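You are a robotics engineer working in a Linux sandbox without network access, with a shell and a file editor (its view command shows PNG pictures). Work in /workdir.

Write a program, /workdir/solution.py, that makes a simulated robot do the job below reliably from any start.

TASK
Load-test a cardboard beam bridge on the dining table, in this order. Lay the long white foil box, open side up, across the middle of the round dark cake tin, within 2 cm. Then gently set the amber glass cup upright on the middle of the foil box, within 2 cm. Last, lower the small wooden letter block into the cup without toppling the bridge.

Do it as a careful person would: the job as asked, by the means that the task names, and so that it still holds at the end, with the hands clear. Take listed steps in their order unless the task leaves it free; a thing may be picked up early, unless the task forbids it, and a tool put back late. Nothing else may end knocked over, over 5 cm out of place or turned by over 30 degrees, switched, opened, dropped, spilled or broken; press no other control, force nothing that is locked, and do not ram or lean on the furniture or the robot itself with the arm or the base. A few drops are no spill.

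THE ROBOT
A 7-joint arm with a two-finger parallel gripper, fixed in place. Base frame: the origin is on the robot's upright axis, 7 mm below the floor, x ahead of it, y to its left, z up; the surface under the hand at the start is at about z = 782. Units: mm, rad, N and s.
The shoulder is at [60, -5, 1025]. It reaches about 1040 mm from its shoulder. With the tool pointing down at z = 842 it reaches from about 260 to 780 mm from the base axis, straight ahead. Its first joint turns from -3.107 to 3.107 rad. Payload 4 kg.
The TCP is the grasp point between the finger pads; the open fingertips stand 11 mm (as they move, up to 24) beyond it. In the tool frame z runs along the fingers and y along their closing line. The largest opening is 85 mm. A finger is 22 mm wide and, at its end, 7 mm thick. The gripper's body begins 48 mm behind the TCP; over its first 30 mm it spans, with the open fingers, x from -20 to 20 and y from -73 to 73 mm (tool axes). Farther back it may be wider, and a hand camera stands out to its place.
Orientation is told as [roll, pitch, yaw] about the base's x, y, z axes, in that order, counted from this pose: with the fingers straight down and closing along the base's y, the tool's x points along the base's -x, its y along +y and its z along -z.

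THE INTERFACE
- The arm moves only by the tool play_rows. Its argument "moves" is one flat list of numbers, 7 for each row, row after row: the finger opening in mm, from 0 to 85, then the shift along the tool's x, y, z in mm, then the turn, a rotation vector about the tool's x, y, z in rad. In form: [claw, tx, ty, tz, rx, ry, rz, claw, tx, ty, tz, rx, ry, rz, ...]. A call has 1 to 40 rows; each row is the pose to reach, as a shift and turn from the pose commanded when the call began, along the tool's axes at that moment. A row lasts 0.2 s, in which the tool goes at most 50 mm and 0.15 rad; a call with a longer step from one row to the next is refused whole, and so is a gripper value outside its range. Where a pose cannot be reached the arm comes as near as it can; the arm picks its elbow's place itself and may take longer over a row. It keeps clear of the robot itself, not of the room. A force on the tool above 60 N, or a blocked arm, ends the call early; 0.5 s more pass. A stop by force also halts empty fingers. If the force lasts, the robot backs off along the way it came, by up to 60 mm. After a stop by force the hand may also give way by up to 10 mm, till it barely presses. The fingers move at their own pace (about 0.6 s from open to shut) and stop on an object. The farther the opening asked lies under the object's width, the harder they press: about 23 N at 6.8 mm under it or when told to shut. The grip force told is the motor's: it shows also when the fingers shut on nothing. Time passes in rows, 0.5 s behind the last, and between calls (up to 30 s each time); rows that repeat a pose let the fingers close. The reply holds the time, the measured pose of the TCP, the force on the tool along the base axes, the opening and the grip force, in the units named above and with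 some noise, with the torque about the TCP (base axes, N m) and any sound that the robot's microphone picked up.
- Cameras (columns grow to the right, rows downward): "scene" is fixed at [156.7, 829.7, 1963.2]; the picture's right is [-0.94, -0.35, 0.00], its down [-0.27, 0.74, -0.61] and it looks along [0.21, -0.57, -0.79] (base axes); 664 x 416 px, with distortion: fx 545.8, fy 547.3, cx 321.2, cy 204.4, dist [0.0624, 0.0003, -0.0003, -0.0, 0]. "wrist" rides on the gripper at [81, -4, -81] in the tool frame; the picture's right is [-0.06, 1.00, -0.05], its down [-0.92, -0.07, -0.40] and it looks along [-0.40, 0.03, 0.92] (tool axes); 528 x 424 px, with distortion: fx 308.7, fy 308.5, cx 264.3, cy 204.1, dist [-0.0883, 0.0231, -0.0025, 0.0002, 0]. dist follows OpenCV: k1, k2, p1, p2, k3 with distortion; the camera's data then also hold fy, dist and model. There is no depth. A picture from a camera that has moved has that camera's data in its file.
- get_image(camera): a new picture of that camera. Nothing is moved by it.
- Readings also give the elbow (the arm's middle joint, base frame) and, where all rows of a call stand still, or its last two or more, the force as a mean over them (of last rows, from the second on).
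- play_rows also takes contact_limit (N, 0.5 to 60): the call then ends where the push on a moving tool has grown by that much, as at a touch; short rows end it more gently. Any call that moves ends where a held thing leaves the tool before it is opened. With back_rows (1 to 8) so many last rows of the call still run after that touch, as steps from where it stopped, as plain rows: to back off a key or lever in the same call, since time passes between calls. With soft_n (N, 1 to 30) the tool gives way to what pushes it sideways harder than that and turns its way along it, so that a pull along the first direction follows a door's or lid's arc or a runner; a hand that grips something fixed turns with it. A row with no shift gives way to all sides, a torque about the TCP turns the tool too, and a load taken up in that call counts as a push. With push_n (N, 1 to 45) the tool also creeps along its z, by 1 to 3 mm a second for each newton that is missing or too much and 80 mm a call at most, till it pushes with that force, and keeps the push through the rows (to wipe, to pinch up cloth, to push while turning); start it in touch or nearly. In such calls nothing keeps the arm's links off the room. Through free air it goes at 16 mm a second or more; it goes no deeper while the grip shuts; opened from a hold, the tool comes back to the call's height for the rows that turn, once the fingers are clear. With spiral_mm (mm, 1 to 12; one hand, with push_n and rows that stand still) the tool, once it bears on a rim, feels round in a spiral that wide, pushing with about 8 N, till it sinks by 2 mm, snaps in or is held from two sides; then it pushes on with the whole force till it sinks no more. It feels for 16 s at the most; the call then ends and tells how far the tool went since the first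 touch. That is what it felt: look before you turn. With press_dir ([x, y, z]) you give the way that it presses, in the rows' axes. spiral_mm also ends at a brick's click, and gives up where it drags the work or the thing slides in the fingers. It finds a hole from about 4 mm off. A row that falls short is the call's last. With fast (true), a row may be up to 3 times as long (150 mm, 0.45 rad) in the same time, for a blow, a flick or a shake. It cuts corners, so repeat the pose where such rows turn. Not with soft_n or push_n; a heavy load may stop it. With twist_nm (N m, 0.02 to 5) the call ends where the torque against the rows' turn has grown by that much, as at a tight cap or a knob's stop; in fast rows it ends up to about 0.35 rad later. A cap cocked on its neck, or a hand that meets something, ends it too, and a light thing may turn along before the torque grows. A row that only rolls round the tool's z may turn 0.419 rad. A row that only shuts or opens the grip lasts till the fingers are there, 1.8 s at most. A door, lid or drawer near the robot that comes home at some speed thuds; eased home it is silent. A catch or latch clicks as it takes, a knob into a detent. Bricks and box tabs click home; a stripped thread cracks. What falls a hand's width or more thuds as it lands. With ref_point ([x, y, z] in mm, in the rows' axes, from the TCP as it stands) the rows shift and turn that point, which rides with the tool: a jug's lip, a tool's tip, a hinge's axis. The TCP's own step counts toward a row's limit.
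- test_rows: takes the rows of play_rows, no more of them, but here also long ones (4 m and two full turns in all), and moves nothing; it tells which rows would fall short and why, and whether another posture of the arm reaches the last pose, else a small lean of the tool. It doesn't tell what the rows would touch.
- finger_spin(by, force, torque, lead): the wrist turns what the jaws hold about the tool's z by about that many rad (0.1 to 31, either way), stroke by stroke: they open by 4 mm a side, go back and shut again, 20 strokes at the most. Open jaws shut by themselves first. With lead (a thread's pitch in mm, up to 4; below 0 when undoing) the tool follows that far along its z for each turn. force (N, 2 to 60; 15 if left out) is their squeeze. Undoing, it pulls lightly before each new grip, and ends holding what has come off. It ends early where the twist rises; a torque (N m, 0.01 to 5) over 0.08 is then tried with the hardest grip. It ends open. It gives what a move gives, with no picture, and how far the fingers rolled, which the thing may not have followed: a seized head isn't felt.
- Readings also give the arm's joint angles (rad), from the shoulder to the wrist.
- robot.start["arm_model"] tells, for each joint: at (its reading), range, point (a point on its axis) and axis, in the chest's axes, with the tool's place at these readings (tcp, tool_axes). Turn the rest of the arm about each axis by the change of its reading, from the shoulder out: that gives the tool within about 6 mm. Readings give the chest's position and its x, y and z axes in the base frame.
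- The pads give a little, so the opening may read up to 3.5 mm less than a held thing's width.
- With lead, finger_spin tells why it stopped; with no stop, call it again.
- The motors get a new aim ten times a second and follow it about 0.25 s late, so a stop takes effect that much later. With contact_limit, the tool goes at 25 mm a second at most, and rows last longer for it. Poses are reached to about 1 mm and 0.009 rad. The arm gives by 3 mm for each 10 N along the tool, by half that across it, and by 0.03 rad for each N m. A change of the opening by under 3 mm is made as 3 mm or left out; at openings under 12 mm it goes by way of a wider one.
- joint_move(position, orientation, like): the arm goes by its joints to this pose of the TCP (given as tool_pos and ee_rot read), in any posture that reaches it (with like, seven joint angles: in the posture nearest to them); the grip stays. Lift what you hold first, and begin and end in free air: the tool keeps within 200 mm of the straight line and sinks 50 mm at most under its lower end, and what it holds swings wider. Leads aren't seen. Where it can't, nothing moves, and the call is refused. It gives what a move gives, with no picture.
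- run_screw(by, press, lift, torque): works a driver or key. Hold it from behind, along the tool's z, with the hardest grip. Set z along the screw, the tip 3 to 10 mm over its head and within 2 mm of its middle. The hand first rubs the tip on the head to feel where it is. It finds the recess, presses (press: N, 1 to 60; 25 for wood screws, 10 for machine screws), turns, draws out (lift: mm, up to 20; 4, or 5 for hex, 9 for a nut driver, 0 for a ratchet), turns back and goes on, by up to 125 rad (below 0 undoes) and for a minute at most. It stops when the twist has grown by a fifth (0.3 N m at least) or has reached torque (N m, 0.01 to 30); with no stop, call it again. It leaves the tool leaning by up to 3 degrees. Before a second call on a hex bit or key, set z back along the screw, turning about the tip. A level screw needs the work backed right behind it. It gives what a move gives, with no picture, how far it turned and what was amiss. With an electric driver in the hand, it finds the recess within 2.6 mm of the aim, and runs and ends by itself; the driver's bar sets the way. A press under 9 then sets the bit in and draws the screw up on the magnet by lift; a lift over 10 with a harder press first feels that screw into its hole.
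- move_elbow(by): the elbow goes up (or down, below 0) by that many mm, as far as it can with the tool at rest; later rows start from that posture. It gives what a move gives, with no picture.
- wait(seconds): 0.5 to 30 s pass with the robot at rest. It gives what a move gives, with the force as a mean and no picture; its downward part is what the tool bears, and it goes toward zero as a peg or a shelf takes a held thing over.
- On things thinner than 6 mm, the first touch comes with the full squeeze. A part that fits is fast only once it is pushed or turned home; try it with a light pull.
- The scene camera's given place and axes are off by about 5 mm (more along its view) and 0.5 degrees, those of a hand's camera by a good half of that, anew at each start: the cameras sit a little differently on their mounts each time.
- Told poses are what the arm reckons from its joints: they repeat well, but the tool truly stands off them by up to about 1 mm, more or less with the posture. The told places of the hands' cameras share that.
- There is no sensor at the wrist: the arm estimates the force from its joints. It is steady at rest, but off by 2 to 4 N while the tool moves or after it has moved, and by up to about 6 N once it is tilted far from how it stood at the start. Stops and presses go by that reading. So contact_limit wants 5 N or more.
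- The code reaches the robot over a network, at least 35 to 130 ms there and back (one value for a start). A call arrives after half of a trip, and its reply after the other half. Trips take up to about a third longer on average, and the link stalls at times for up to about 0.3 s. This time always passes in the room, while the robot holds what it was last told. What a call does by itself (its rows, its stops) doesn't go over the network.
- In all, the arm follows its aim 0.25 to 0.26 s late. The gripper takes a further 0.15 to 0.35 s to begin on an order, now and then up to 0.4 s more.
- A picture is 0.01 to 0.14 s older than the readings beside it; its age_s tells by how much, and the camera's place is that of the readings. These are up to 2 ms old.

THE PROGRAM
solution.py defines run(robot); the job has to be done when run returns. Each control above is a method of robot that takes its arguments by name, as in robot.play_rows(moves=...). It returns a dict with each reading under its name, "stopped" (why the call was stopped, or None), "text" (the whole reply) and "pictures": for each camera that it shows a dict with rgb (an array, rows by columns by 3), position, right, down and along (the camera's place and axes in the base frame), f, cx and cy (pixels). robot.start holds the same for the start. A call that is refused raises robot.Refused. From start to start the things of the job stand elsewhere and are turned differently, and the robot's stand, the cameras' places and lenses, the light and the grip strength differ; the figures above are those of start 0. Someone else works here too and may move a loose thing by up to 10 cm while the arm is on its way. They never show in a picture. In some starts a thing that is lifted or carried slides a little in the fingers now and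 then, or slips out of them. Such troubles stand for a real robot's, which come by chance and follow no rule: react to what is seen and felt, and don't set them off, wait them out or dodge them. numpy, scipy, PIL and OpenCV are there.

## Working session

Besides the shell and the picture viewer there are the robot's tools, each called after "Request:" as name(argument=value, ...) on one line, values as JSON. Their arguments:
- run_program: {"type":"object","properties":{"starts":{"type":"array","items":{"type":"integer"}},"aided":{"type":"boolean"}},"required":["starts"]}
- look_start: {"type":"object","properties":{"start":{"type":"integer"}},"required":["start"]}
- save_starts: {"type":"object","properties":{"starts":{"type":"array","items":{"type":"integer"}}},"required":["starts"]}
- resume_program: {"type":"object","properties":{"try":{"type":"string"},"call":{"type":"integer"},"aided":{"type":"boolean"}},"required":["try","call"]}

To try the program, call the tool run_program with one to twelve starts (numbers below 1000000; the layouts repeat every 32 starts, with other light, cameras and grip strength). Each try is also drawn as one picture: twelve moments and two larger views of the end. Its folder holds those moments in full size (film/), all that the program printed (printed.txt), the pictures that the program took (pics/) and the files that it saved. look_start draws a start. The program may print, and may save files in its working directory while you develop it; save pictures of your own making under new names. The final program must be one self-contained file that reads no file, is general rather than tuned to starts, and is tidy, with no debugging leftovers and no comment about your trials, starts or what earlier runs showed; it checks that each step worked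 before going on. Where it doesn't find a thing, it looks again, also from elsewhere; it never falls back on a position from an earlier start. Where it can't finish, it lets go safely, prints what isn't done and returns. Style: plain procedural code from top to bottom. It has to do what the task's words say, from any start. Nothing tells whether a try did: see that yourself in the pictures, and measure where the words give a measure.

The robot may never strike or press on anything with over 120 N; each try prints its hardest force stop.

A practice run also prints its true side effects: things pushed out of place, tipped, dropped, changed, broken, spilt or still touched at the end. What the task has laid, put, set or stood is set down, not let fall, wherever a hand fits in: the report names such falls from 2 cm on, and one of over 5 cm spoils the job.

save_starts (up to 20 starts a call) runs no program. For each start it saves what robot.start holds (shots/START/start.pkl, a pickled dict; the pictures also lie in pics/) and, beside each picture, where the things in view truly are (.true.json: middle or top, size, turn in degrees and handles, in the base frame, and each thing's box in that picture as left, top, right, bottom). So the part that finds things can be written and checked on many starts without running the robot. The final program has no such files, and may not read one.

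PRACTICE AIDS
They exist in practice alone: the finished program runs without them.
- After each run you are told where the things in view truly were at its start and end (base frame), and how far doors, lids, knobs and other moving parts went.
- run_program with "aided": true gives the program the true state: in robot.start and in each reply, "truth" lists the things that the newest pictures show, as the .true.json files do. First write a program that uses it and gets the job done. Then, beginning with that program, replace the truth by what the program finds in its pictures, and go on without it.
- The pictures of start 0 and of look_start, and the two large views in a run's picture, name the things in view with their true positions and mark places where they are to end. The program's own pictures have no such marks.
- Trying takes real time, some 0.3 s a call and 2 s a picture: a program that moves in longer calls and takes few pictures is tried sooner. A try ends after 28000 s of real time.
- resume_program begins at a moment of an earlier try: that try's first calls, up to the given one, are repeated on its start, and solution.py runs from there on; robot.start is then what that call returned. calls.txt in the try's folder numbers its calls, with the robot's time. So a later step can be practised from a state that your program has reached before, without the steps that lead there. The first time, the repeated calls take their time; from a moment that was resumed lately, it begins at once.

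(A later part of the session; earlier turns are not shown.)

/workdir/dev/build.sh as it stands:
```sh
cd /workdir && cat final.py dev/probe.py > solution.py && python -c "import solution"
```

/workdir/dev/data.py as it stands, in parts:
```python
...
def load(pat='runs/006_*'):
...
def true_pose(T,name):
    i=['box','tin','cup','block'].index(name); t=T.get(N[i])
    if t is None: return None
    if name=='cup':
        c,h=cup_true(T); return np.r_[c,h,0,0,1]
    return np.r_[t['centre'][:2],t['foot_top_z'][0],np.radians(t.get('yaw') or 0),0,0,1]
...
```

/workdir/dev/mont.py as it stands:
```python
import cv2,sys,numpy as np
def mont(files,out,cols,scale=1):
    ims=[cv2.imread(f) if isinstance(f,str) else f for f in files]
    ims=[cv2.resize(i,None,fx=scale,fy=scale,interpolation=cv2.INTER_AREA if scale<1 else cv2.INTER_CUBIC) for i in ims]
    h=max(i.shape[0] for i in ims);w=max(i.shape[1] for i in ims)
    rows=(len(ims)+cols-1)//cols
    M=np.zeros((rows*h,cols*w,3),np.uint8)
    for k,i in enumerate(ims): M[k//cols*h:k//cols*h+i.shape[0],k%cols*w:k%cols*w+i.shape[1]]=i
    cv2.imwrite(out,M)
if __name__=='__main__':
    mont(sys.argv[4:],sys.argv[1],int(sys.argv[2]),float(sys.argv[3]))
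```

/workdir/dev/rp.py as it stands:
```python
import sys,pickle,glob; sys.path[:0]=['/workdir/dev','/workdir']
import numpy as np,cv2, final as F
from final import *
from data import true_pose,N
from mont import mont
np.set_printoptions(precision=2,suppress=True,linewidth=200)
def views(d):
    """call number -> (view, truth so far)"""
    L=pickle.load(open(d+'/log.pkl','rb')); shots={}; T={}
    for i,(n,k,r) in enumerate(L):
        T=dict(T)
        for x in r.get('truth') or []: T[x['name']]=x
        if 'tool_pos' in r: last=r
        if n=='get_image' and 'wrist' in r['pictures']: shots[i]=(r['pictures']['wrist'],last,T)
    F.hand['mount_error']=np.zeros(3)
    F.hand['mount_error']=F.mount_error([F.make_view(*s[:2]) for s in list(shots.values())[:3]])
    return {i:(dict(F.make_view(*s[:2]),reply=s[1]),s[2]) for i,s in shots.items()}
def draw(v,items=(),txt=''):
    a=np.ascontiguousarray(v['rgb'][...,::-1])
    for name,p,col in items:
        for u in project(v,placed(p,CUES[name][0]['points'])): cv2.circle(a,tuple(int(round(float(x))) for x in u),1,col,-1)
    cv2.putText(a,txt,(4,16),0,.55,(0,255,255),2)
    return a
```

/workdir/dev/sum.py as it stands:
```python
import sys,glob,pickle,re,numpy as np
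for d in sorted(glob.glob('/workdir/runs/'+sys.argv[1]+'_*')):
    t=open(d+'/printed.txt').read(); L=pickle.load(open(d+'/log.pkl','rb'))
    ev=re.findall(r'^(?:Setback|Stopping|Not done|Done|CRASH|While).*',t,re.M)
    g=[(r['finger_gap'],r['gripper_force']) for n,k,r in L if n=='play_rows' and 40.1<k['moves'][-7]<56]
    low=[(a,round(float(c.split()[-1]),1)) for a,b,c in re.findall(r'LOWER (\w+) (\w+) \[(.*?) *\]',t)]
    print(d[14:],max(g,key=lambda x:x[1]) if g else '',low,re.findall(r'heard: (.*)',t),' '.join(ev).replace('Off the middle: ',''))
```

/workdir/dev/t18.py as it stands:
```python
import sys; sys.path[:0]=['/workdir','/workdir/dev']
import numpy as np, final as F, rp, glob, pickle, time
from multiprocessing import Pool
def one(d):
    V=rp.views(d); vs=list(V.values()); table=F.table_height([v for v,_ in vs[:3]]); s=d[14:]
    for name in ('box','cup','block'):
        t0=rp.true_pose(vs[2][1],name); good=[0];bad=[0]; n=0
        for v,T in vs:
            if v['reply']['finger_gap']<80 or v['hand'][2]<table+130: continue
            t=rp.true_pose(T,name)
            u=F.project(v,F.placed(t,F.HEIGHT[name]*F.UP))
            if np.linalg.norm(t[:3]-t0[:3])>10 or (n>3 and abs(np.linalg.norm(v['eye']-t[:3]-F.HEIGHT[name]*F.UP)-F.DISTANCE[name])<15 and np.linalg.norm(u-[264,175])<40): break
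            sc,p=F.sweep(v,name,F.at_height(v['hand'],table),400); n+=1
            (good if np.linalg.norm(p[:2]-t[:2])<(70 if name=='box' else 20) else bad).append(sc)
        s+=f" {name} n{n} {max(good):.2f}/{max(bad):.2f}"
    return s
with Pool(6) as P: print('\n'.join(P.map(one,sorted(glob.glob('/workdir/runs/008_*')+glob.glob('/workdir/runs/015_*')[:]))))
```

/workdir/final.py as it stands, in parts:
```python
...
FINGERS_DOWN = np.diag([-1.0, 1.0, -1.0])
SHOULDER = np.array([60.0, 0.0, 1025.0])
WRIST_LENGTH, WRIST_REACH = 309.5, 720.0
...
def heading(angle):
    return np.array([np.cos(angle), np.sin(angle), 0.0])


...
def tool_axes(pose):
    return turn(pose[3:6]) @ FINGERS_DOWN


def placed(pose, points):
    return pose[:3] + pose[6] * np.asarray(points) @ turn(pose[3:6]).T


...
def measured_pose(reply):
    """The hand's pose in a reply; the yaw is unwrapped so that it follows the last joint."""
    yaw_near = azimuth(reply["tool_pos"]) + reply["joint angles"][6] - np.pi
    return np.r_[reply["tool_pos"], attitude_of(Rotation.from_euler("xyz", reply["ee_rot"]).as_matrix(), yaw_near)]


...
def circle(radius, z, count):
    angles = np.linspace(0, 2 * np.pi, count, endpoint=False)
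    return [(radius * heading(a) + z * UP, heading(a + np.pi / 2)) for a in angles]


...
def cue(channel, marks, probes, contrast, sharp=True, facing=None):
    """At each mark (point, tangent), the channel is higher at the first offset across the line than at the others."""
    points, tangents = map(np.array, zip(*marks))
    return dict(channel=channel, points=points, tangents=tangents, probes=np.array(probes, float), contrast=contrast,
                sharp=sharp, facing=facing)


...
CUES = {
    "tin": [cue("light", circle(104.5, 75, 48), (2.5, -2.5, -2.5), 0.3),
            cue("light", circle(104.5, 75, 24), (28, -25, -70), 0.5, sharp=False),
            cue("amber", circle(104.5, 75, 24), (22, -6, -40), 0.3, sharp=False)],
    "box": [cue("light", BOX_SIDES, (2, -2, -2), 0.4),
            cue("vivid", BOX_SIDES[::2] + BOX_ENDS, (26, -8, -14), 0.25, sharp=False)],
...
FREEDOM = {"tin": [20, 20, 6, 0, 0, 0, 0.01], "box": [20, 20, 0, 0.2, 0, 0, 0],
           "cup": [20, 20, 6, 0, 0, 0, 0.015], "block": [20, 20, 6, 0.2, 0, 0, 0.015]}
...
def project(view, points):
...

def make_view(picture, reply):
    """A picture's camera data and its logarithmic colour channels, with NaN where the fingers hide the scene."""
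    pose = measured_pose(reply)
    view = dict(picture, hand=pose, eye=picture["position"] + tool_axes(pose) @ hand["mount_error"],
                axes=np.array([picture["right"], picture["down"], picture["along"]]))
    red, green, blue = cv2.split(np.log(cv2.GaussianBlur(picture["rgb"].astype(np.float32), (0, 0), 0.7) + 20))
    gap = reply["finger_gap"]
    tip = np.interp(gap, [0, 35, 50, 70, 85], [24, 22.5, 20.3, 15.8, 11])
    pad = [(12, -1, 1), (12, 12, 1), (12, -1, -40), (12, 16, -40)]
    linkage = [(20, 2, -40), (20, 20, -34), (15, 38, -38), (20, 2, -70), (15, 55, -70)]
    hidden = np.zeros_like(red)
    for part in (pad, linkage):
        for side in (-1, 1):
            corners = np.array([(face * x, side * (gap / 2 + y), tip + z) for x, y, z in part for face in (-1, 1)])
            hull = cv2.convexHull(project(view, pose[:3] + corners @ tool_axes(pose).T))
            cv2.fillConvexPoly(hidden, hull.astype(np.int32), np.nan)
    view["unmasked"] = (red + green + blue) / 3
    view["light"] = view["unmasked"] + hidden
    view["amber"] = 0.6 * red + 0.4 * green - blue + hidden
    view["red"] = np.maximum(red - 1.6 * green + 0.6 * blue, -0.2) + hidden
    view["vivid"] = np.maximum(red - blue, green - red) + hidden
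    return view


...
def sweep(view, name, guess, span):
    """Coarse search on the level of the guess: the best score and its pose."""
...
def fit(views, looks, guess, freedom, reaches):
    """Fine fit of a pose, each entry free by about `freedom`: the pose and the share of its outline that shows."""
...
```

```bash
cd /workdir && python dev/sum.py 019 | cut -c1-400; echo; sed 's/ box:.*//' runs/019_start104/printed.txt | grep -v "^#.*play" | head -40 | cut -c1-150; echo; grep -A22 "PICK block" runs/019_start105/printed.txt | sed 's/ box:.*cup/ cup/' | cut -c1-170
```

```text
019_start100 (47.2, 23.7) [('box', 2.5), ('cup', -0.2), ('block', 1.1)] [] Done. box 0 mm, cup 1 mm, block 1 mm.
019_start101 (47.1, 11.4) [('box', -3.5), ('cup', 0.2), ('block', 0.5)] [] Done. box 6 mm, cup 1 mm, block 2 mm.
019_start102 (47.2, 16.4) [('box', -2.7), ('cup', 0.5)] [] Setback: the block has moved. Setback: the block slipped out of the fingers. Done. box 1 mm, cup 2 mm, block 4 mm.
019_start103 (47.1, 22.8) [('box', 9.6), ('cup', 1.0), ('block', 0.8)] [] Done. box 3 mm, cup 3 mm, block 1 mm.
019_start104  [] [] Stopping: the box is nowhere to be seen. Not done: placing the box, the cup, the block.
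019_start105 (47.4, 18.0) [('box', -2.9), ('cup', 0.9)] [] Setback: the block slipped out of the fingers. Done. box 2 mm, cup 3 mm, block 4 mm.
019_start106 (47.3, 13.9) [('box', 5.8), ('cup', -0.8), ('block', 0.1)] [] Done. box 3 mm, cup 0 mm, block 3 mm.
019_start107 (47.6, 12.7) [('box', 1.8), ('cup', 5.8), ('cup', -0.9), ('block', 7.0)] [] Setback: the cup hangs askew in the fingers. Done. box 2 mm, cup 1 mm, block 1 mm.
019_start108 (46.8, 19.9) [('box', -0.2), ('cup', 0.9), ('block', 3.4)] [] Done. box 4 mm, cup 3 mm, block 1 mm.
019_start109 (47.5, 13.7) [('box', 2.7), ('cup', -1.0), ('block', 1.0)] [] Setback: the box slipped out of the fingers. Setback: the block has moved. Done. box 3 mm, cup 2 mm, block 1 mm.
019_start110 (46.8, 36.1) [('box', -3.6), ('cup', 3.7), ('block', 8.4)] [] Done. box 1 mm, cup 1 mm, block 1 mm.
019_start14 (46.4, 28.3) [('box', -3.0), ('cup', 0.6), ('block', 3.3)] [] Setback: the block has moved. Done. box 2 mm, cup 2 mm, block 4 mm.

#2 join 7.9 [420.3, 0.0, 1200.2] [0.0, -0.002, 1.571] F [-1.2, -1.7, 0.1] g 85.0 0.1 j7 -1.569 
#4 picture
#6 picture
#8 picture
    fit other 1 share 0.75 [ 500.18 -101.27 1174.23   -4.71    0.      0.      1.  ] shift [ 0.58 -2.27 -5.87]
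    sweep tin span 400 score 1.19 [654.6  281.   776.     0.44]
    sweep tin span 400 score 1.30 [640.6  253.9  776.     0.41]
    sweep tin span 400 score 1.79 [654.   283.2  776.     0.44]
#10 picture
    sweep tin span 160 score 2.02 [651.5  283.2  776.     0.45]
    fit tin 1 share 0.60 [652.55 282.72 776.26   0.45   0.     0.     1.  ] shift [ 1.05 -0.48  0.26]
    sweep box span 60 score 0.60 [712.55 260.22 851.29   1.47]
    sweep box span 400 score 1.06 [539.6  -84.   776.     1.23]
    sweep box span 400 score 0.68 [758.1  176.4  776.     0.03]
    sweep box span 400 score 0.64 [734.   233.2  776.     1.39]
    sweep box span 400 score 0.81 [854.4   94.3  776.     2.85]
#13 picture
    sweep box span 400 score 1.09 [538.   -87.4  776.     1.23]
#15 picture
    sweep box span 400 score 0.65 [720.2  87.6 776.    1.6]
#17 picture
    sweep box span 400 score 0.64 [737.7  237.3  776.     1.36]
#19 picture
    sweep box span 400 score 0.76 [832.   192.3  776.     2.98]
#21 picture
    sweep box span 400 score 1.22 [541.4  -82.4  776.     1.23]
#23 picture
    sweep box span 160 score 1.06 [533.9  -97.4  776.     1.23]
#26 picture
    sweep box span 400 score 1.00 [540.1  -83.2  776.     1.23]
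Stopping: the box is nowhere to be seen.
Not done: placing the box, the cup, the block.
.
                                                                                                                                                      

    PICK block
#46 play 111.5 [635.8, 164.7, 865.4] [0.002, -0.005, 2.234] F [-1.1, 0.5, -0.9] g 59.9 0.1 j7 -1.197 
#47 picture cup:[581.0, 436.0, 931.0] 41.0 0 block:[635.0, 166.0, 789.0] 38.0 0
    fit block 1 share 1.00 [635.38 165.59 769.8    0.67   0.     0.     1.  ] shift [-0.64  1.08 -0.47]
    fit block 2 share 1.00 [636.15 164.48 772.72   0.66   0.     0.     0.99] shift [ 0.12 -0.03  2.45]
#48 play 115.1 [635.8, 164.5, 816.0] [0.002, 0.002, 2.234] F [-0.2, -0.5, -0.6] g 59.9 0.2 j7 -1.201 
#49 picture cup:[581.0, 436.0, 931.0] 41.0 0 block:[635.0, 166.0, 789.0] 38.0 0
    fit block 1 share 1.00 [636.23 164.51 772.3    0.66   0.     0.     0.99] shift [ 0.09  0.03 -0.42]
#50 play 117.0 [636.0, 164.5, 816.5] [0.0, 0.002, 2.234] F [-0.2, -0.7, -0.7] g 34.8 48.8 j7 -1.201 
#51 play 124.3 [567.8, 425.5, 1040.5] [-0.066, 0.003, 2.267] F [0.2, 0.6, -1.1] g 34.8 48.7 j7 -1.574 
#52 picture cup:[581.0, 436.0, 931.0] 41.0 0 block:[569.0, 428.0, 1005.0] 40.0 4
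    fit cup 1 share 0.86 [567.34 422.74 888.3    0.7    0.     0.     1.  ] shift [-0.16 -2.34 -2.39]
#53 play 126.1 [567.6, 425.3, 1012.4] [-0.051, 0.005, 2.267] F [0.8, 0.5, -0.1] g 25.9 0.0 j7 -1.576 stopped in row 7: the held thing left th
#54 wait 127.2 [567.6, 425.3, 1012.4] [-0.051, 0.005, 2.267] F [0.8, 0.6, 0.2] g 28.9 0.1 j7 -1.576 
Setback: the block slipped out of the fingers.
#55 play 128.8 [567.6, 425.3, 1071.9] [-0.12, 0.005, 2.265] F [-0.5, 1.1, -2.5] g 28.9 0.0 j7 -1.574 
#56 play 130.2 [567.4, 425.4, 1167.7] [-0.298, 0.007, 2.265] F [0.6, 0.7, 0.1] g 28.9 0.0 j7 -1.574 
#57 play 133.8 [539.1, 429.5, 1166.6] [0.0, 0.262, -2.445] F [-0.5, -0.8, -0.7] g 85.1 0.0 j7 -0.077 
#58 picture cup:[580.0, 436.0, 931.0] 41.0 0 block:[569.0, 426.0, 912.0] 81.0 90
    sweep tin span 160 score 1.01 [572.19 425.34 770.     0.69]
    fit tin 1 share 0.62 [574.72 427.95 767.09   0.69   0.     0.     1.  ] shift [ 2.53  2.61 -2.91]
    sweep box span 60 score 1.10 [574.72 430.45 841.8    0.68]
    fit box 1 share 0.88 [574.99 430.13 841.8    0.69   0.     0.     1.  ] shift [ 0.27 -0.33  0.  ]
```

```bash
cd /workdir && cat > dev/slides.py <<'E'
import sys; sys.path[:0]=['/workdir','/workdir/dev']
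import glob,pickle,numpy as np,re, final as F
N=dict(box='kitchen foil box', cup='ribbed glass cup', block='letter block')
n0=0
for d in sorted(sum([glob.glob('/workdir/runs/'+a+'_*') for a in sys.argv[1:]],[])):
    L=pickle.load(open(d+'/log.pkl','rb')); T={}; s=''; big=False
    for i,(n,k,r) in enumerate(L):
        if 'tool_pos' in r:
            p=r
            if n=='play_rows' and not any(k['moves'][-6:]): g=(F.measured_pose(r),dict(T))
        if n=='get_image':
            for x in r['truth']: T[x['name']]=x
            if p['gripper_force']>3:
                nm='cup' if p['finger_gap']<10 else 'block' if p['finger_gap']<38 else 'box'
                h=F.measured_pose(p); t=T[N[nm]]
                e=(t['centre']-h[:3])@F.tool_axes(h)-(g[1][N[nm]]['centre']-g[0][:3])@F.tool_axes(g[0])
                s+=f" {nm} {e.round().astype(int)} t{t['tilt']}"; big|=np.abs(e).max()>3.5
    low=[round(float(c.split()[-1])) for a,b,c in re.findall(r'LOWER (\w+) (\w+) \[(.*?) *\]',open(d+'/printed.txt').read())]
    if big or max(low+[0])>3: print(d[14:],s,low)
    else: n0+=1
print('quiet',n0)
E
python dev/slides.py 008 010 015 019; grep -A22 "PICK block" runs/019_start102/printed.txt | sed 's/ box:.*cup/ cup/' | grep -A6 "g 34" | cut -c1-170 | head -8
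python - <<'E'
import sys; sys.path[:0]=['/workdir','/workdir/dev']
import rp,cv2,numpy as np
V=rp.views('/workdir/runs/019_start104'); W=rp.views('/workdir/runs/019_start107')
w=[v for v,T in W.values() if v['reply']['finger_gap']<10][0]
cv2.imwrite('/workdir/dev/out.png',np.hstack([V[4][0]['rgb'],V[23][0]['rgb'],w['rgb']])[...,::-1])
E
```

```text
008_start16  box [ 1 -2 -1] t0 cup [-3 -2  1] t2 block [ 0 -1  1] t0 cup [4 1 0] t0 [2, 0, 1, -3]
008_start17  box [-1 -2  0] t0 cup [1 0 0] t0 block [0 0 0] t5 [10, -1, 1]
008_start18  box [-2  2  0] t0 cup [1 3 1] t0 block [ 0 -1  0] t0 [0, 13, 3]
008_start20  box [ 0 -2  3] t1 cup [-4 -1  3] t2 block [-1  0  0] t0 [3, -2, 0]
008_start23  box [0 1 4] t0 cup [-4  0  1] t1 block [1 0 6] t1 [-3, -1, 5]
010_start33  box [0 1 5] t0 cup [-1  0  0] t0 block [0 0 6] t5 [2, -1, 8]
010_start46  box [ 0 -1  7] t1 cup [-3  2  0] t0 block [ 0 -1  0] t0 [3, 0, 0]
010_start54  box [0 0 4] t0 cup [-3  0  4] t2 block [1 0 2] t1 [0, 0, 0]
015_start16  box [ 0 -1  0] t0 cup [-4 -2  3] t2 block [ 0 -2  4] t1 [-2, 1, 5]
015_start27  box [ 0 -1  0] t0 cup [1 3 0] t0 block [0 1 7] t2 [-3, -1, 4]
015_start34  box [ 0 -1  0] t0 cup [-3  0  1] t1 block [0 0 6] t0 [-3, 1, 6]
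015_start53  box [ 1 -1  1] t0 cup [0 1 2] t0 block [0 1 4] t0 [-4, -2, 2]
019_start100  box [-1  0  7] t1 cup [-3  1  3] t1 block [-1  0  0] t1 [2, 0, 1]
019_start102  box [-1 -1  3] t0 cup [-3  0  2] t1 block [ 1  0 10] t2 [-3, 1]
019_start103  box [-1  0  6] t1 cup [1 0 1] t1 block [0 1 1] t2 [10, 1, 1]
019_start105  box [ 0  0 -1] t0 cup [-1  1  2] t1 block [1 0 8] t4 [-3, 1]
019_start106  box [ 1 -1 11] t0 cup [-1  0  0] t1 block [ 0 -1  0] t0 [6, -1, 0]
019_start107  box [0 0 6] t0 cup [-4 12 20] t12 cup [-1  1  4] t1 block [0 1 8] t0 [2, 6, -1, 7]
019_start108  box [ 0 -2  4] t0 cup [-1  0  3] t1 block [ 0 -1  4] t0 [0, 1, 3]
019_start109  box [ 1 -1  7] t0 cup [-1  1  0] t0 block [-1  1  3] t5 [3, -1, 1]
019_start110  box [ 1 -1  0] t1 cup [ 1 -1 -2] t1 block [1 1 1] t0 [-4, 4, 8]
019_start14  box [ 1 -1  0] t0 cup [ 0  1 -1] t0 block [ 0 -1  4] t1 [-3, 1, 3]
quiet 26
#61 play 128.9 [604.9, -54.2, 826.3] [0.0, -0.002, 2.045] F [0.0, -0.6, 2.1] g 34.8 33.7 j7 -0.979 
#62 play 137.2 [562.7, 293.9, 1048.1] [0.003, 0.001, 2.131] F [-0.1, -1.1, -1.6] g 34.8 33.8 j7 -1.546 
#63 picture cup:[577.0, 302.0, 939.0] 32.0 0 block:[562.0, 293.0, 1010.0] -58.0 2
    fit cup 1 share 0.84 [561.93 291.63 898.47   0.56   0.     0.     1.  ] shift [-0.94 -1.34 -0.18]
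#64 play 139.6 [562.0, 293.1, 1000.1] [-0.004, -0.004, 2.131] F [0.0, 0.7, -0.6] g 25.9 0.1 j7 -1.543 stopped in row 10: the held thing left t
#65 wait 140.7 [562.0, 293.0, 1000.6] [-0.004, -0.004, 2.131] F [0.0, 0.2, -0.2] g 28.9 0.0 j7 -1.543 
Setback: the block slipped out of the fingers.
#66 play 142.0 [562.0, 293.2, 1060.2] [-0.005, -0.004, 2.131] F [0.6, 0.4, -1.5] g 28.9 0.0 j7 -1.541 
```

View /workdir/dev/out.png

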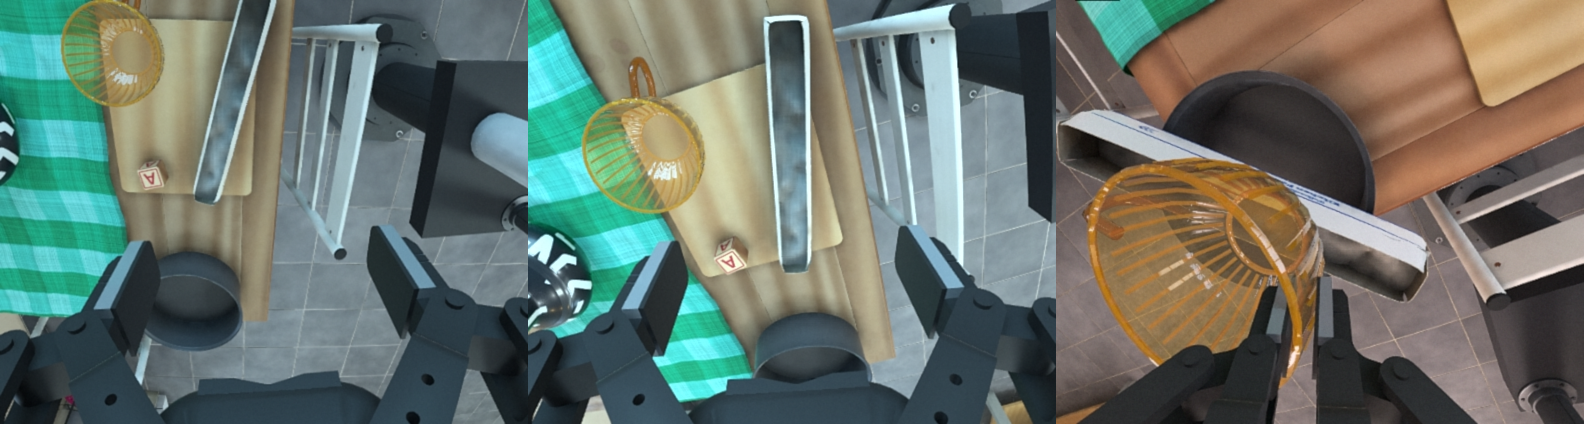

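```bash
cd /workdir && cat > dev/t19.py <<'E'
import sys; sys.path[:0]=['/workdir','/workdir/dev']
import numpy as np, final as F, rp, glob
from multiprocessing import Pool
def one(d):
    V=list(rp.views(d).values()); out=[]
    for v,T in V[:6]:
        b=rp.true_pose(T,'box')
        u=F.project(v,F.placed(b,[[x,y,47] for x in range(-120,121,5) for y in (-6,0,6)])).round().astype(int)
        u=u[(u>0).all(1)&(u<[527,300]).all(1)]
        if len(u)<80 or v['reply']['finger_gap']<80: continue
        rgb=v['rgb'].astype(float); a=np.log(np.median(rgb[u[:,1],u[:,0]],0)); g=np.log(np.median(rgb[np.isnan(v['light'])],0))
        dark=rgb[np.isnan(v['light'])]; dark=dark[dark.sum(1)<np.median(dark.sum(1))]; g2=np.log(dark.mean(0))
        out.append([a[0]-a[2],a[1]-a[0],g[0]-g[2],g[1]-g[0],g2[0]-g2[2],g2[1]-g2[0],g2[1]])
    return out
ds={d.split('start')[1]:d for d in sorted(glob.glob('/workdir/runs/00[78]_*')+glob.glob('/workdir/runs/01[059]_*'))}
with Pool(6) as P: R=P.map(one,list(ds.values()))
E=np.array(sum(R,[])); print(len(ds),len(E),'mean',E.mean(0),'sd',E.std(0))
for j in (2,4): D=E[:,:2]-E[:,j:j+2]; print(D.mean(0),D.std(0),D.min(0),D.max(0))
print(np.mean(R[list(ds).index('104')],0),E.min(0),E.max(0))
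E
python dev/t19.py
```

```text
37 161 mean [-0.06  0.05 -0.27  0.18 -0.17  0.11  3.88] sd [0.07 0.06 0.11 0.11 0.08 0.06 0.12]
[ 0.2  -0.13] [0.08 0.09] [-0.06 -0.63] [0.54 0.05]
[ 0.1  -0.06] [0.05 0.03] [-0.08 -0.16] [0.26 0.05]
[-0.3   0.23 -0.47  0.34 -0.42  0.31  3.81] [-0.31 -0.08 -0.66  0.   -0.43 -0.03  3.46] [0.11 0.24 0.   0.7  0.05 0.31 4.16]
```

```bash
cd /workdir && python - <<'E'
s=open('final.py').read()
def rep(a,b):
    global s
    assert s.count(a)==1,(s.count(a),a)
    s=s.replace(a,b)
if 'FINGER_TINT' not in s:
    rep('''    red, green, blue = cv2.split(np.log(cv2.GaussianBlur(picture["rgb"].astype(np.float32), (0, 0), 0.7) + 20))
''','')
    rep('''    view["unmasked"] = (red + green + blue) / 3
''','''    red, green, blue = cv2.split(np.log(balanced(picture["rgb"], np.isnan(hidden)) + 20))
    view["unmasked"] = (red + green + blue) / 3
''')
    rep('''np.zeros_like(red)''','''np.zeros(picture["rgb"].shape[:2], np.float32)''')
    rep('''def make_view(''','''def balanced(rgb, fingers):
    """The picture, smoothed and rid of its colour cast; the dark parts of the fingers serve as the grey card."""
    rgb = cv2.GaussianBlur(rgb.astype(np.float32), (0, 0), 0.7)
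    shade = rgb[fingers].sum(1)
    gains = FINGER_TINT / (rgb[fingers][shade <= np.median(shade)].mean(0) + 1)
    return rgb * np.float32(gains / gains.mean())


def make_view(''')
    rep('''SHOULDER = ''','''FINGER_TINT = np.array([1.0, 1.06, 1.11])
SHOULDER = ''')
    open('final.py','w').write(s)
E
sed -i "s#glob.glob('/workdir/runs/008_\*')+glob.glob('/workdir/runs/015_\*')\[:\]#glob.glob('/workdir/runs/008_*')+glob.glob('/workdir/runs/019_*')#" dev/t18.py; python dev/t18.py | awk '{printf "%s %s %s %s | ", $1,$4,$7,$10} NR%2==0{print ""}'
```

```text
008_start14 1.88/0.88 0.85/0.10 1.58/0.00 | 008_start15 1.81/0.93 0.75/0.07 1.41/0.91 | 
008_start16 1.79/0.88 0.96/0.10 1.55/0.62 | 008_start17 1.68/0.90 0.73/0.08 1.38/0.00 | 
008_start18 1.81/1.08 0.83/0.11 1.40/0.00 | 008_start19 1.88/0.92 0.75/0.09 1.46/0.87 | 
008_start20 1.82/1.11 0.76/0.07 1.49/0.00 | 008_start21 1.91/1.17 0.83/0.08 1.33/1.08 | 
008_start22 1.92/0.85 0.76/0.11 1.83/0.91 | 008_start23 1.88/0.91 0.88/0.10 1.79/0.55 | 
008_start24 1.97/0.92 0.71/0.11 1.82/0.90 | 008_start27 1.66/0.85 0.83/0.10 1.66/0.00 | 
019_start100 1.89/0.88 0.84/0.07 1.52/0.00 | 019_start101 1.77/0.87 0.66/0.07 1.54/0.00 | 
019_start102 1.86/0.85 0.73/0.09 1.79/0.00 | 019_start103 1.92/1.00 0.78/0.08 1.73/0.00 | 
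019_start104 1.83/0.88 0.86/0.05 1.28/0.90 | 019_start105 1.87/1.07 0.72/0.07 1.48/0.00 | 
019_start106 1.89/1.21 0.84/0.07 1.89/0.50 | 019_start107 1.81/0.00 0.74/0.08 1.72/0.00 | 
019_start108 1.72/0.87 0.74/0.07 1.49/0.00 | 019_start109 1.84/0.94 0.80/0.08 1.62/0.00 | 
019_start110 1.85/1.04 0.86/0.00 1.91/0.00 | 019_start14 1.88/0.90 0.76/0.10 1.61/0.00 | 
```

```bash
cd /workdir && cat > dev/replay.py <<'E'
"""Replay logged runs with degraded pictures; report where the program's decisions change."""
import sys; sys.path[:0]=['/workdir','/workdir/dev']
import numpy as np, cv2, pickle, glob, io, contextlib, re
from multiprocessing import Pool
cv2.setNumThreads(1)
SRC=open(sys.argv[1]).read()+open('/workdir/dev/probe.py').read()
class Div(BaseException): pass
def one(a):
    d,seed=a; rng=np.random.default_rng(seed); L=pickle.load(open(d+'/log.pkl','rb'))
    cast=np.exp(rng.normal(size=3)*0.07); gain=rng.choice([0.6,0.8,1,1.25]); blur=rng.choice([0.01,0.7,1.1]); noise=rng.choice([0,4,8])
    class R:
        start=L[0][2]; Refused=KeyError; i=0
        def __getattr__(s,n):
            def call(**k):
                R.i+=1
                if R.i>=len(L) or L[R.i][0]!=n: raise Div
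                _,k0,r=L[R.i]
                if n=='play_rows' and np.abs(np.array(k['moves'][-7:-3])-k0['moves'][-7:-3]).max()>25: raise Div
                if n=='get_image':
                    p=r['pictures']['wrist']; im=cv2.GaussianBlur(p['rgb'].astype(np.float32),(0,0),blur)*cast*gain+rng.normal(size=p['rgb'].shape)*noise
                    r=dict(r,pictures=dict(wrist=dict(p,rgb=im.clip(0,255).astype(np.uint8))))
                return r
            return call
    G={'REPLAY':1}; exec(SRC,G); out=io.StringIO(); ok=True
    with contextlib.redirect_stdout(out):
        try: G['run'](R())
        except Div: ok=False
    t=out.getvalue()
    if ok and R.i==len(L)-1 and 'Done.' in t: return None
    t=t[t.rindex('picture'):]
    return f"{d[14:]} g{gain} b{blur} n{noise} at {R.i}/{len(L)}: "+'; '.join(re.sub(r'\[.*','',l).strip() for l in t.split('\n')[1:] if l and l[0]!='#')[:230]
jobs=[(d,i*7+k) for i,d in enumerate(sorted(glob.glob('/workdir/runs/'+sys.argv[2]+'_*'))) for k in range(int(sys.argv[3])) if 'Done.' in open(d+'/printed.txt').read()]
with Pool(6) as P: res=P.map(one,jobs,1)
print(len(res),'replays'); print('\n'.join(r for r in res if r))
E
nproc; time OMP_NUM_THREADS=1 OPENBLAS_NUM_THREADS=1 python dev/replay.py final.py 019 4
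```

```text
2
44 replays
019_start100 g1.25 b1.1 n0 at 10/60: fit other 1 share 0.67; sweep tin span 400 score 1.15; sweep tin span 400 score 1.46; sweep tin span 400 score 1.66; Setback: the arm fell short of its goal.
019_start100 g1.25 b0.7 n0 at 60/60: sweep tin span 160 score 1.09; fit tin 1 share 0.69; sweep box span 60 score 1.16; fit box 1 share 0.78; sweep cup span 60 score 0.86; fit cup 1 share 0.96; sweep block span 60 score 0.96; fit block 1 share 0.00
019_start101 g1.0 b1.1 n4 at 10/65: fit other 1 share 0.69; sweep tin span 400 score 1.48; sweep tin span 400 score 1.62; sweep tin span 400 score 1.59; Setback: the arm fell short of its goal.
019_start101 g1.0 b0.01 n8 at 31/65: sweep tin span 160 score 1.71; fit tin 1 share 0.77; sweep box span 60 score 1.28; fit box 1 share 1.00; sweep cup span 60 score 0.17; fit cup 1 share 0.19; sweep cup span 400 score 0.68; sweep cup span 400 score 0.23; sweep cup s
019_start102 g0.8 b1.1 n4 at 10/70: fit other 1 share 0.77; sweep tin span 400 score 1.47; sweep tin span 400 score 1.46; sweep tin span 400 score 1.83; Setback: the arm fell short of its goal.
019_start102 g1.25 b0.7 n0 at 12/70: sweep tin span 160 score 2.20; fit tin 1 share 0.85; sweep box span 60 score 0.65; fit box 1 share 0.16; sweep box span 400 score 1.81; sweep box span 400 score 1.40; sweep box span 400 score 0.76; sweep box span 400 score 0.83; S
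019_start103 g0.8 b0.7 n0 at 11/68: sweep tin span 160 score 1.84; fit tin 1 share 0.42
019_start103 g0.6 b0.7 n4 at 11/68: sweep tin span 160 score 1.82; fit tin 1 share 0.44
019_start105 g0.6 b1.1 n0 at 12/59: sweep tin span 160 score 1.75; fit tin 1 share 0.50; sweep box span 60 score 0.63; fit box 1 share 0.09; sweep box span 400 score 1.71; sweep box span 400 score 1.68; sweep box span 400 score 0.93; sweep box span 400 score 0.88; S
019_start105 g0.6 b0.01 n4 at 21/59: fit tin 1 share 0.53; sweep tin span 130 score 0.88; fit tin 1 share 0.17; Setback: the tin has moved.
019_start107 g0.6 b1.1 n8 at 9/80: fit other 1 share 0.78; sweep tin span 400 score 1.30; sweep tin span 400 score 1.39; sweep tin span 400 score 1.44
019_start107 g0.8 b0.01 n8 at 39/80: fit box 1 share 0.50; fit other 1 share 0.37
019_start108 g1.0 b1.1 n0 at 60/60: sweep tin span 160 score 1.22; fit tin 1 share 0.62; sweep box span 60 score 0.95; fit box 1 share 0.75; sweep cup span 60 score 0.91; fit cup 1 share 1.00; sweep block span 60 score 1.10; fit block 1 share 0.00
019_start108 g1.25 b0.7 n0 at 60/60: sweep tin span 160 score 1.26; fit tin 1 share 0.73; sweep box span 60 score 1.00; fit box 1 share 0.75; sweep cup span 60 score 0.94; fit cup 1 share 1.00; sweep block span 60 score 1.11; fit block 1 share 0.44
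019_start108 g1.25 b0.7 n4 at 60/60: sweep tin span 160 score 1.23; fit tin 1 share 0.69; sweep box span 60 score 0.97; fit box 1 share 0.75; sweep cup span 60 score 0.94; fit cup 1 share 1.00; sweep block span 60 score 1.13; fit block 1 share 0.06
real	2m31.318s
user	4m55.558s
sys	0m4.375s
```

```bash
cd /workdir && cat > dev/shares.py <<'E'
import sys,glob,re,numpy as np,collections
S=collections.defaultdict(list)
for d in sorted(sum([glob.glob('/workdir/runs/'+a+'_*') for a in sys.argv[1:]],[])):
    gap=85;prev='';nl=0
    for l in open(d+'/printed.txt'):
        m=re.search(r'\] g ([\d.]+) ([\d.]+)',l)
        if m: gap,f=float(m[1]),float(m[2])
        if 'LOWER' in l: nl=['box','cup','block'].index(l.split()[1])+1
        m=re.match(r'\s+fit (\w+) (\d) share ([\d.]+).*shift \[(.*)\]',l)
        if m:
            st='spot%d'%nl if 'sweep' in prev else 'held'+('cup' if gap<12 else 'block' if gap<38 else 'box') if f>3 else 'pick'+m[2]
            S[m[1],st].append((float(m[3]),d[14:].replace('_start',':'),np.hypot(*map(float,m[4].split()[:2]))))
        prev=l
for k in sorted(S): v=sorted(S[k]); print(k,len(v),'med',v[len(v)//2][0],'low',[x[:2] for x in v[:3]],'maxshift %.1f'%max(x[2] for x in v))
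E
python dev/shares.py 010 015 019
```

```text
('block', 'pick1') 73 med 1.0 low [(0.0, '010:46'), (0.0, '015:22'), (0.0, '015:34')] maxshift 3.5
('block', 'pick2') 33 med 1.0 low [(1.0, '010:25'), (1.0, '010:28'), (1.0, '010:31')] maxshift 1.0
('block', 'spot2') 69 med 1.0 low [(0.0, '010:31'), (0.0, '010:50'), (0.0, '015:16')] maxshift 3.1
('block', 'spot3') 29 med 1.0 low [(0.88, '019:108'), (1.0, '010:25'), (1.0, '010:28')] maxshift 1.1
('box', 'heldcup') 32 med 0.54 low [(0.38, '019:106'), (0.39, '019:14'), (0.46, '015:34')] maxshift 4.3
('box', 'pick1') 104 med 0.92 low [(0.5, '010:53'), (0.58, '010:53'), (0.7, '015:22')] maxshift 2.6
('box', 'pick2') 53 med 0.93 low [(0.73, '019:107'), (0.78, '015:33'), (0.79, '019:105')] maxshift 2.3
('box', 'spot0') 117 med 0.47 low [(0.0, '010:34'), (0.03, '015:22'), (0.06, '010:29')] maxshift 7.5
('box', 'spot1') 31 med 1.0 low [(0.88, '010:28'), (0.91, '015:22'), (0.97, '010:33')] maxshift 1.4
('box', 'spot2') 43 med 0.91 low [(0.81, '010:35'), (0.81, '010:35'), (0.81, '010:46')] maxshift 1.0
('box', 'spot3') 29 med 0.81 low [(0.72, '019:110'), (0.75, '019:100'), (0.75, '019:108')] maxshift 1.4
('cup', 'heldblock') 31 med 0.8 low [(0.72, '010:46'), (0.73, '015:16'), (0.74, '019:103')] maxshift 3.8
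('cup', 'pick1') 64 med 0.94 low [(0.89, '019:107'), (0.91, '010:54'), (0.91, '015:16')] maxshift 2.5
('cup', 'pick2') 32 med 0.93 low [(0.91, '010:54'), (0.91, '015:16'), (0.91, '015:33')] maxshift 2.2
('cup', 'spot1') 35 med 0.99 low [(0.11, '019:102'), (0.12, '015:53'), (0.14, '015:27')] maxshift 2.2
('cup', 'spot2') 43 med 1.0 low [(0.97, '010:25'), (0.97, '010:46'), (0.97, '015:53')] maxshift 1.6
('cup', 'spot3') 29 med 1.0 low [(0.97, '010:25'), (0.97, '015:53'), (0.99, '010:50')] maxshift 1.7
('other', 'heldcup') 32 med 0.83 low [(0.23, '019:107'), (0.64, '015:21'), (0.65, '019:105')] maxshift 0.9
('other', 'pick1') 36 med 0.78 low [(0.67, '019:100'), (0.69, '015:34'), (0.72, '010:32')] maxshift 5.0
('tin', 'heldbox') 31 med 0.71 low [(0.64, '015:54'), (0.65, '015:29'), (0.65, '015:32')] maxshift 4.1
('tin', 'spot0') 63 med 0.69 low [(0.31, '010:29'), (0.4, '010:29'), (0.4, '015:14')] maxshift 5.4
('tin', 'spot1') 31 med 0.79 low [(0.67, '015:29'), (0.67, '015:33'), (0.73, '010:31')] maxshift 4.2
('tin', 'spot2') 45 med 0.69 low [(0.23, '019:103'), (0.54, '010:33'), (0.56, '015:33')] maxshift 3.6
('tin', 'spot3') 29 med 0.69 low [(0.6, '015:33'), (0.62, '010:33'), (0.65, '010:28')] maxshift 4.9
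```

```bash
cd /workdir && grep -B2 -E "fit tin 1 share 0\.[0-4]" runs/019_start103/printed.txt runs/010_start29/printed.txt runs/015_start14/printed.txt -h | sed -E 's/ box:.*tin/ tin/; s/cup:.*//' | cut -c1-130 | head -24; echo; cat runs/01[059]*/printed.txt | grep -A1 "sweep box span 60" | grep "fit box" | awk '{print $5}' | sort | uniq -c | awk '$2<0.75{printf "%s:%s ",$2,$1}'
python - <<'E'
import sys,re; sys.path[:0]=['/workdir','/workdir/dev']
import rp,cv2,numpy as np, final as F
ims=[]
for d in ('019_start103','010_start29','015_start14'):
    t=open(f'runs/{d}/printed.txt').read(); c=int(re.search(r'#(\d+) picture.*\n.*\n\s+fit tin 1 share 0\.[0-4]',t)[1])
    v,T=rp.views('runs/'+d)[c]; tin=rp.true_pose(T,'tin')
    ims.append(rp.draw(v,[('tin',F.sweep(v,'tin',tin,160)[1],(0,0,255))])[:330,60:470])
cv2.imwrite('dev/out.png',np.hstack(ims))
E
```

```text
#43 picture tin:[528.0, 458.0, 808.0] 118.0 0 
    sweep tin span 160 score 0.98 [525.63 446.96 770.     0.76]
    fit tin 1 share 0.23 [525.36 445.93 766.69   0.76   0.     0.     1.  ] shift [-0.27 -1.03 -3.31]
--
#10 picture tin:[622.0, 202.0, 813.0] -113.0 0 
    sweep tin span 160 score 2.05 [627.9  203.7  780.     0.34]
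    fit tin 1 share 0.31 [629.46 208.89 775.99   0.34   0.     0.     0.99] shift [ 1.56  5.19 -4.01]
--
#14 picture tin:[622.0, 202.0, 813.0] -113.0 0 
    sweep tin span 160 score 2.04 [627.2  202.7  780.     0.34]
    fit tin 1 share 0.46 [627.02 202.14 781.77   0.34   0.     0.     1.  ] shift [-0.18 -0.56  1.77]
--
#32 picture tin:[622.0, 202.0, 813.0] -113.0 0 
    sweep tin span 160 score 2.10 [627.02 202.14 780.     0.34]
    fit tin 1 share 0.40 [627.24 202.88 781.98   0.34   0.     0.     1.  ] shift [0.22 0.73 1.98]
--
#36 picture tin:[622.0, 202.0, 813.0] -113.0 0 
    sweep tin span 160 score 2.04 [627.6  200.8  780.     0.34]
    fit tin 1 share 0.44 [627.46 202.04 782.1    0.34   0.     0.     1.  ] shift [-0.14  1.24  2.1 ]
--
#40 picture tin:[622.0, 202.0, 813.0] -113.0 0 
    sweep tin span 160 score 2.09 [627.9  204.4  780.     0.35]
    fit tin 1 share 0.46 [627.23 202.6  782.13   0.35   0.     0.     1.  ] shift [-0.67 -1.8   2.13]
--

0.03:1 0.06:11 0.09:15 0.12:13 0.16:4 0.19:3 0.22:1 0.72:1 
```

View /workdir/dev/out.png

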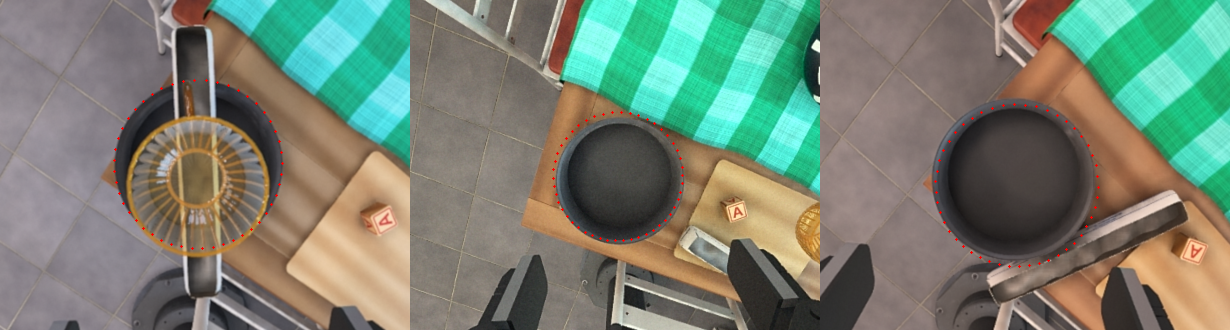

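```bash
cd /workdir && cat > dev/t20.py <<'E'
import sys; sys.path[:0]=['/workdir','/workdir/dev']
import numpy as np, cv2, final as F, rp, glob, re
from multiprocessing import Pool
cv2.setNumThreads(1)
def cues(ch,c): return [F.cue(ch, F.circle(104.5, 75, 48), (2.5, -2.5, -2.5), c),F.cue("light", F.circle(104.5, 75, 24), (28, -25, -70), 0.5, sharp=False),F.cue("amber", F.circle(104.5, 75, 24), (22, -6, -40), 0.3, sharp=False)]
VAR=[('light',0,0.3,(7,4,2.4,2)),('x',0.5,0.3,(11,6,3,2.4,2)),('x',1,0.3,(11,6,3,2.4,2)),('x',1,0.4,(11,6,3,2.4,2))]
def one(d):
    V=rp.views(d); t=open(d+'/printed.txt').read(); out=[]; rng=np.random.default_rng(len(t))
    cs=[int(c) for c in re.findall(r'#(\d+) picture.*\n\s+(?:sweep tin span 160|fit tin)',t)]
    for c in cs[:4]:
        v0,T=V[c]; tin=rp.true_pose(T,'tin'); held=v0['reply']['gripper_force']>3
        for deg in (0,1):
            v=v0
            if deg:
                im=cv2.GaussianBlur(v['rgb'].astype(np.float32),(0,0),0.9)*0.65*np.exp(rng.normal(size=3)*.07)+rng.normal(size=v['rgb'].shape)*5
                v=F.make_view(dict(v,rgb=im.clip(0,255).astype(np.uint8)),v['reply'])
            for i,(ch,w,con,R) in enumerate(VAR):
                v['x']=v['light']+w*v['vivid']; F.CUES['tin']=cues(ch,con)
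                g=tin+[2,-2,3,0,0,0,0]
                s,p=(1,g) if held else F.sweep(v,'tin',g,160)
                q,sh=F.fit([v],F.CUES['tin'],p,F.FREEDOM['tin'],R)
                a=rng.uniform(0,6.3); _,bad=F.fit([v],F.CUES['tin'],g+np.r_[40*F.heading(a),0,0,0,0],F.FREEDOM['tin'],R)
                out.append((i,deg,held,s,sh,np.hypot(*(q-tin)[:2]),bad,q[2]+75*q[6]-tin[2]-75))
    return out
ds={d.split('start')[1]:d for d in sorted(glob.glob('/workdir/runs/008_*')+glob.glob('/workdir/runs/01[059]_*'))}
with Pool(2) as P: E=np.array(sum(P.map(one,list(ds.values())),[]))
for i in range(len(VAR)):
    for deg in (0,1):
        s=f"{VAR[i][:3]} deg{deg}"
        for held in (0,1):
            e=E[(E[:,0]==i)&(E[:,1]==deg)&(E[:,2]==held)]
            s+=f" | sc {e[:,3].min():.2f} sh {np.sort(e[:,4])[:2]} {np.median(e[:,4]):.2f} err {e[:,5].mean():.1f} {e[:,5].max():.1f} bad {e[:,6].max():.2f} z {e[:,7].mean():.1f}±{e[:,7].std():.1f}"
        print(s)
E
time OMP_NUM_THREADS=1 OPENBLAS_NUM_THREADS=1 python dev/t20.py
```

```text
('light', 0, 0.3) deg0 | sc 0.95 sh [0.4  0.42] 0.71 err 2.0 6.4 bad 0.19 z 0.8±2.0 | sc 1.00 sh [0.64 0.66] 0.72 err 1.4 2.7 bad 0.39 z 0.8±0.6
('light', 0, 0.3) deg1 | sc 0.85 sh [0.33 0.35] 0.67 err 2.1 6.7 bad 0.19 z 0.4±1.8 | sc 1.00 sh [0.64 0.64] 0.72 err 1.3 2.7 bad 0.44 z 0.6±0.6
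('x', 0.5, 0.3) deg0 | sc 1.04 sh [0.42 0.42] 0.81 err 2.4 9.6 bad 0.25 z 0.2±4.2 | sc 1.00 sh [0.64 0.66] 0.72 err 1.4 2.8 bad 0.77 z 0.8±0.6
('x', 0.5, 0.3) deg1 | sc 0.95 sh [0.4  0.46] 0.79 err 2.3 10.0 bad 0.29 z 0.1±3.9 | sc 1.00 sh [0.61 0.64] 0.73 err 1.4 2.7 bad 0.79 z 0.6±0.6
('x', 1, 0.3) deg0 | sc 1.08 sh [0.48 0.5 ] 0.83 err 2.1 7.0 bad 0.25 z 1.3±1.7 | sc 1.00 sh [0.61 0.65] 0.73 err 1.4 2.9 bad 0.43 z 0.8±0.6
('x', 1, 0.3) deg1 | sc 1.01 sh [0.48 0.5 ] 0.79 err 2.1 7.0 bad 0.23 z 0.9±2.0 | sc 1.00 sh [0.61 0.61] 0.72 err 1.4 2.8 bad 0.35 z 0.6±0.6
('x', 1, 0.4) deg0 | sc 1.03 sh [0.44 0.48] 0.81 err 2.1 7.0 bad 0.29 z 1.3±1.7 | sc 1.00 sh [0.61 0.64] 0.73 err 1.4 2.9 bad 0.78 z 0.9±0.6
('x', 1, 0.4) deg1 | sc 0.93 sh [0.42 0.42] 0.77 err 2.1 7.0 bad 0.23 z 0.9±2.0 | sc 1.00 sh [0.61 0.61] 0.70 err 1.4 2.7 bad 0.79 z 0.6±0.6
real	0m30.574s
user	0m52.244s
sys	0m1.502s
```

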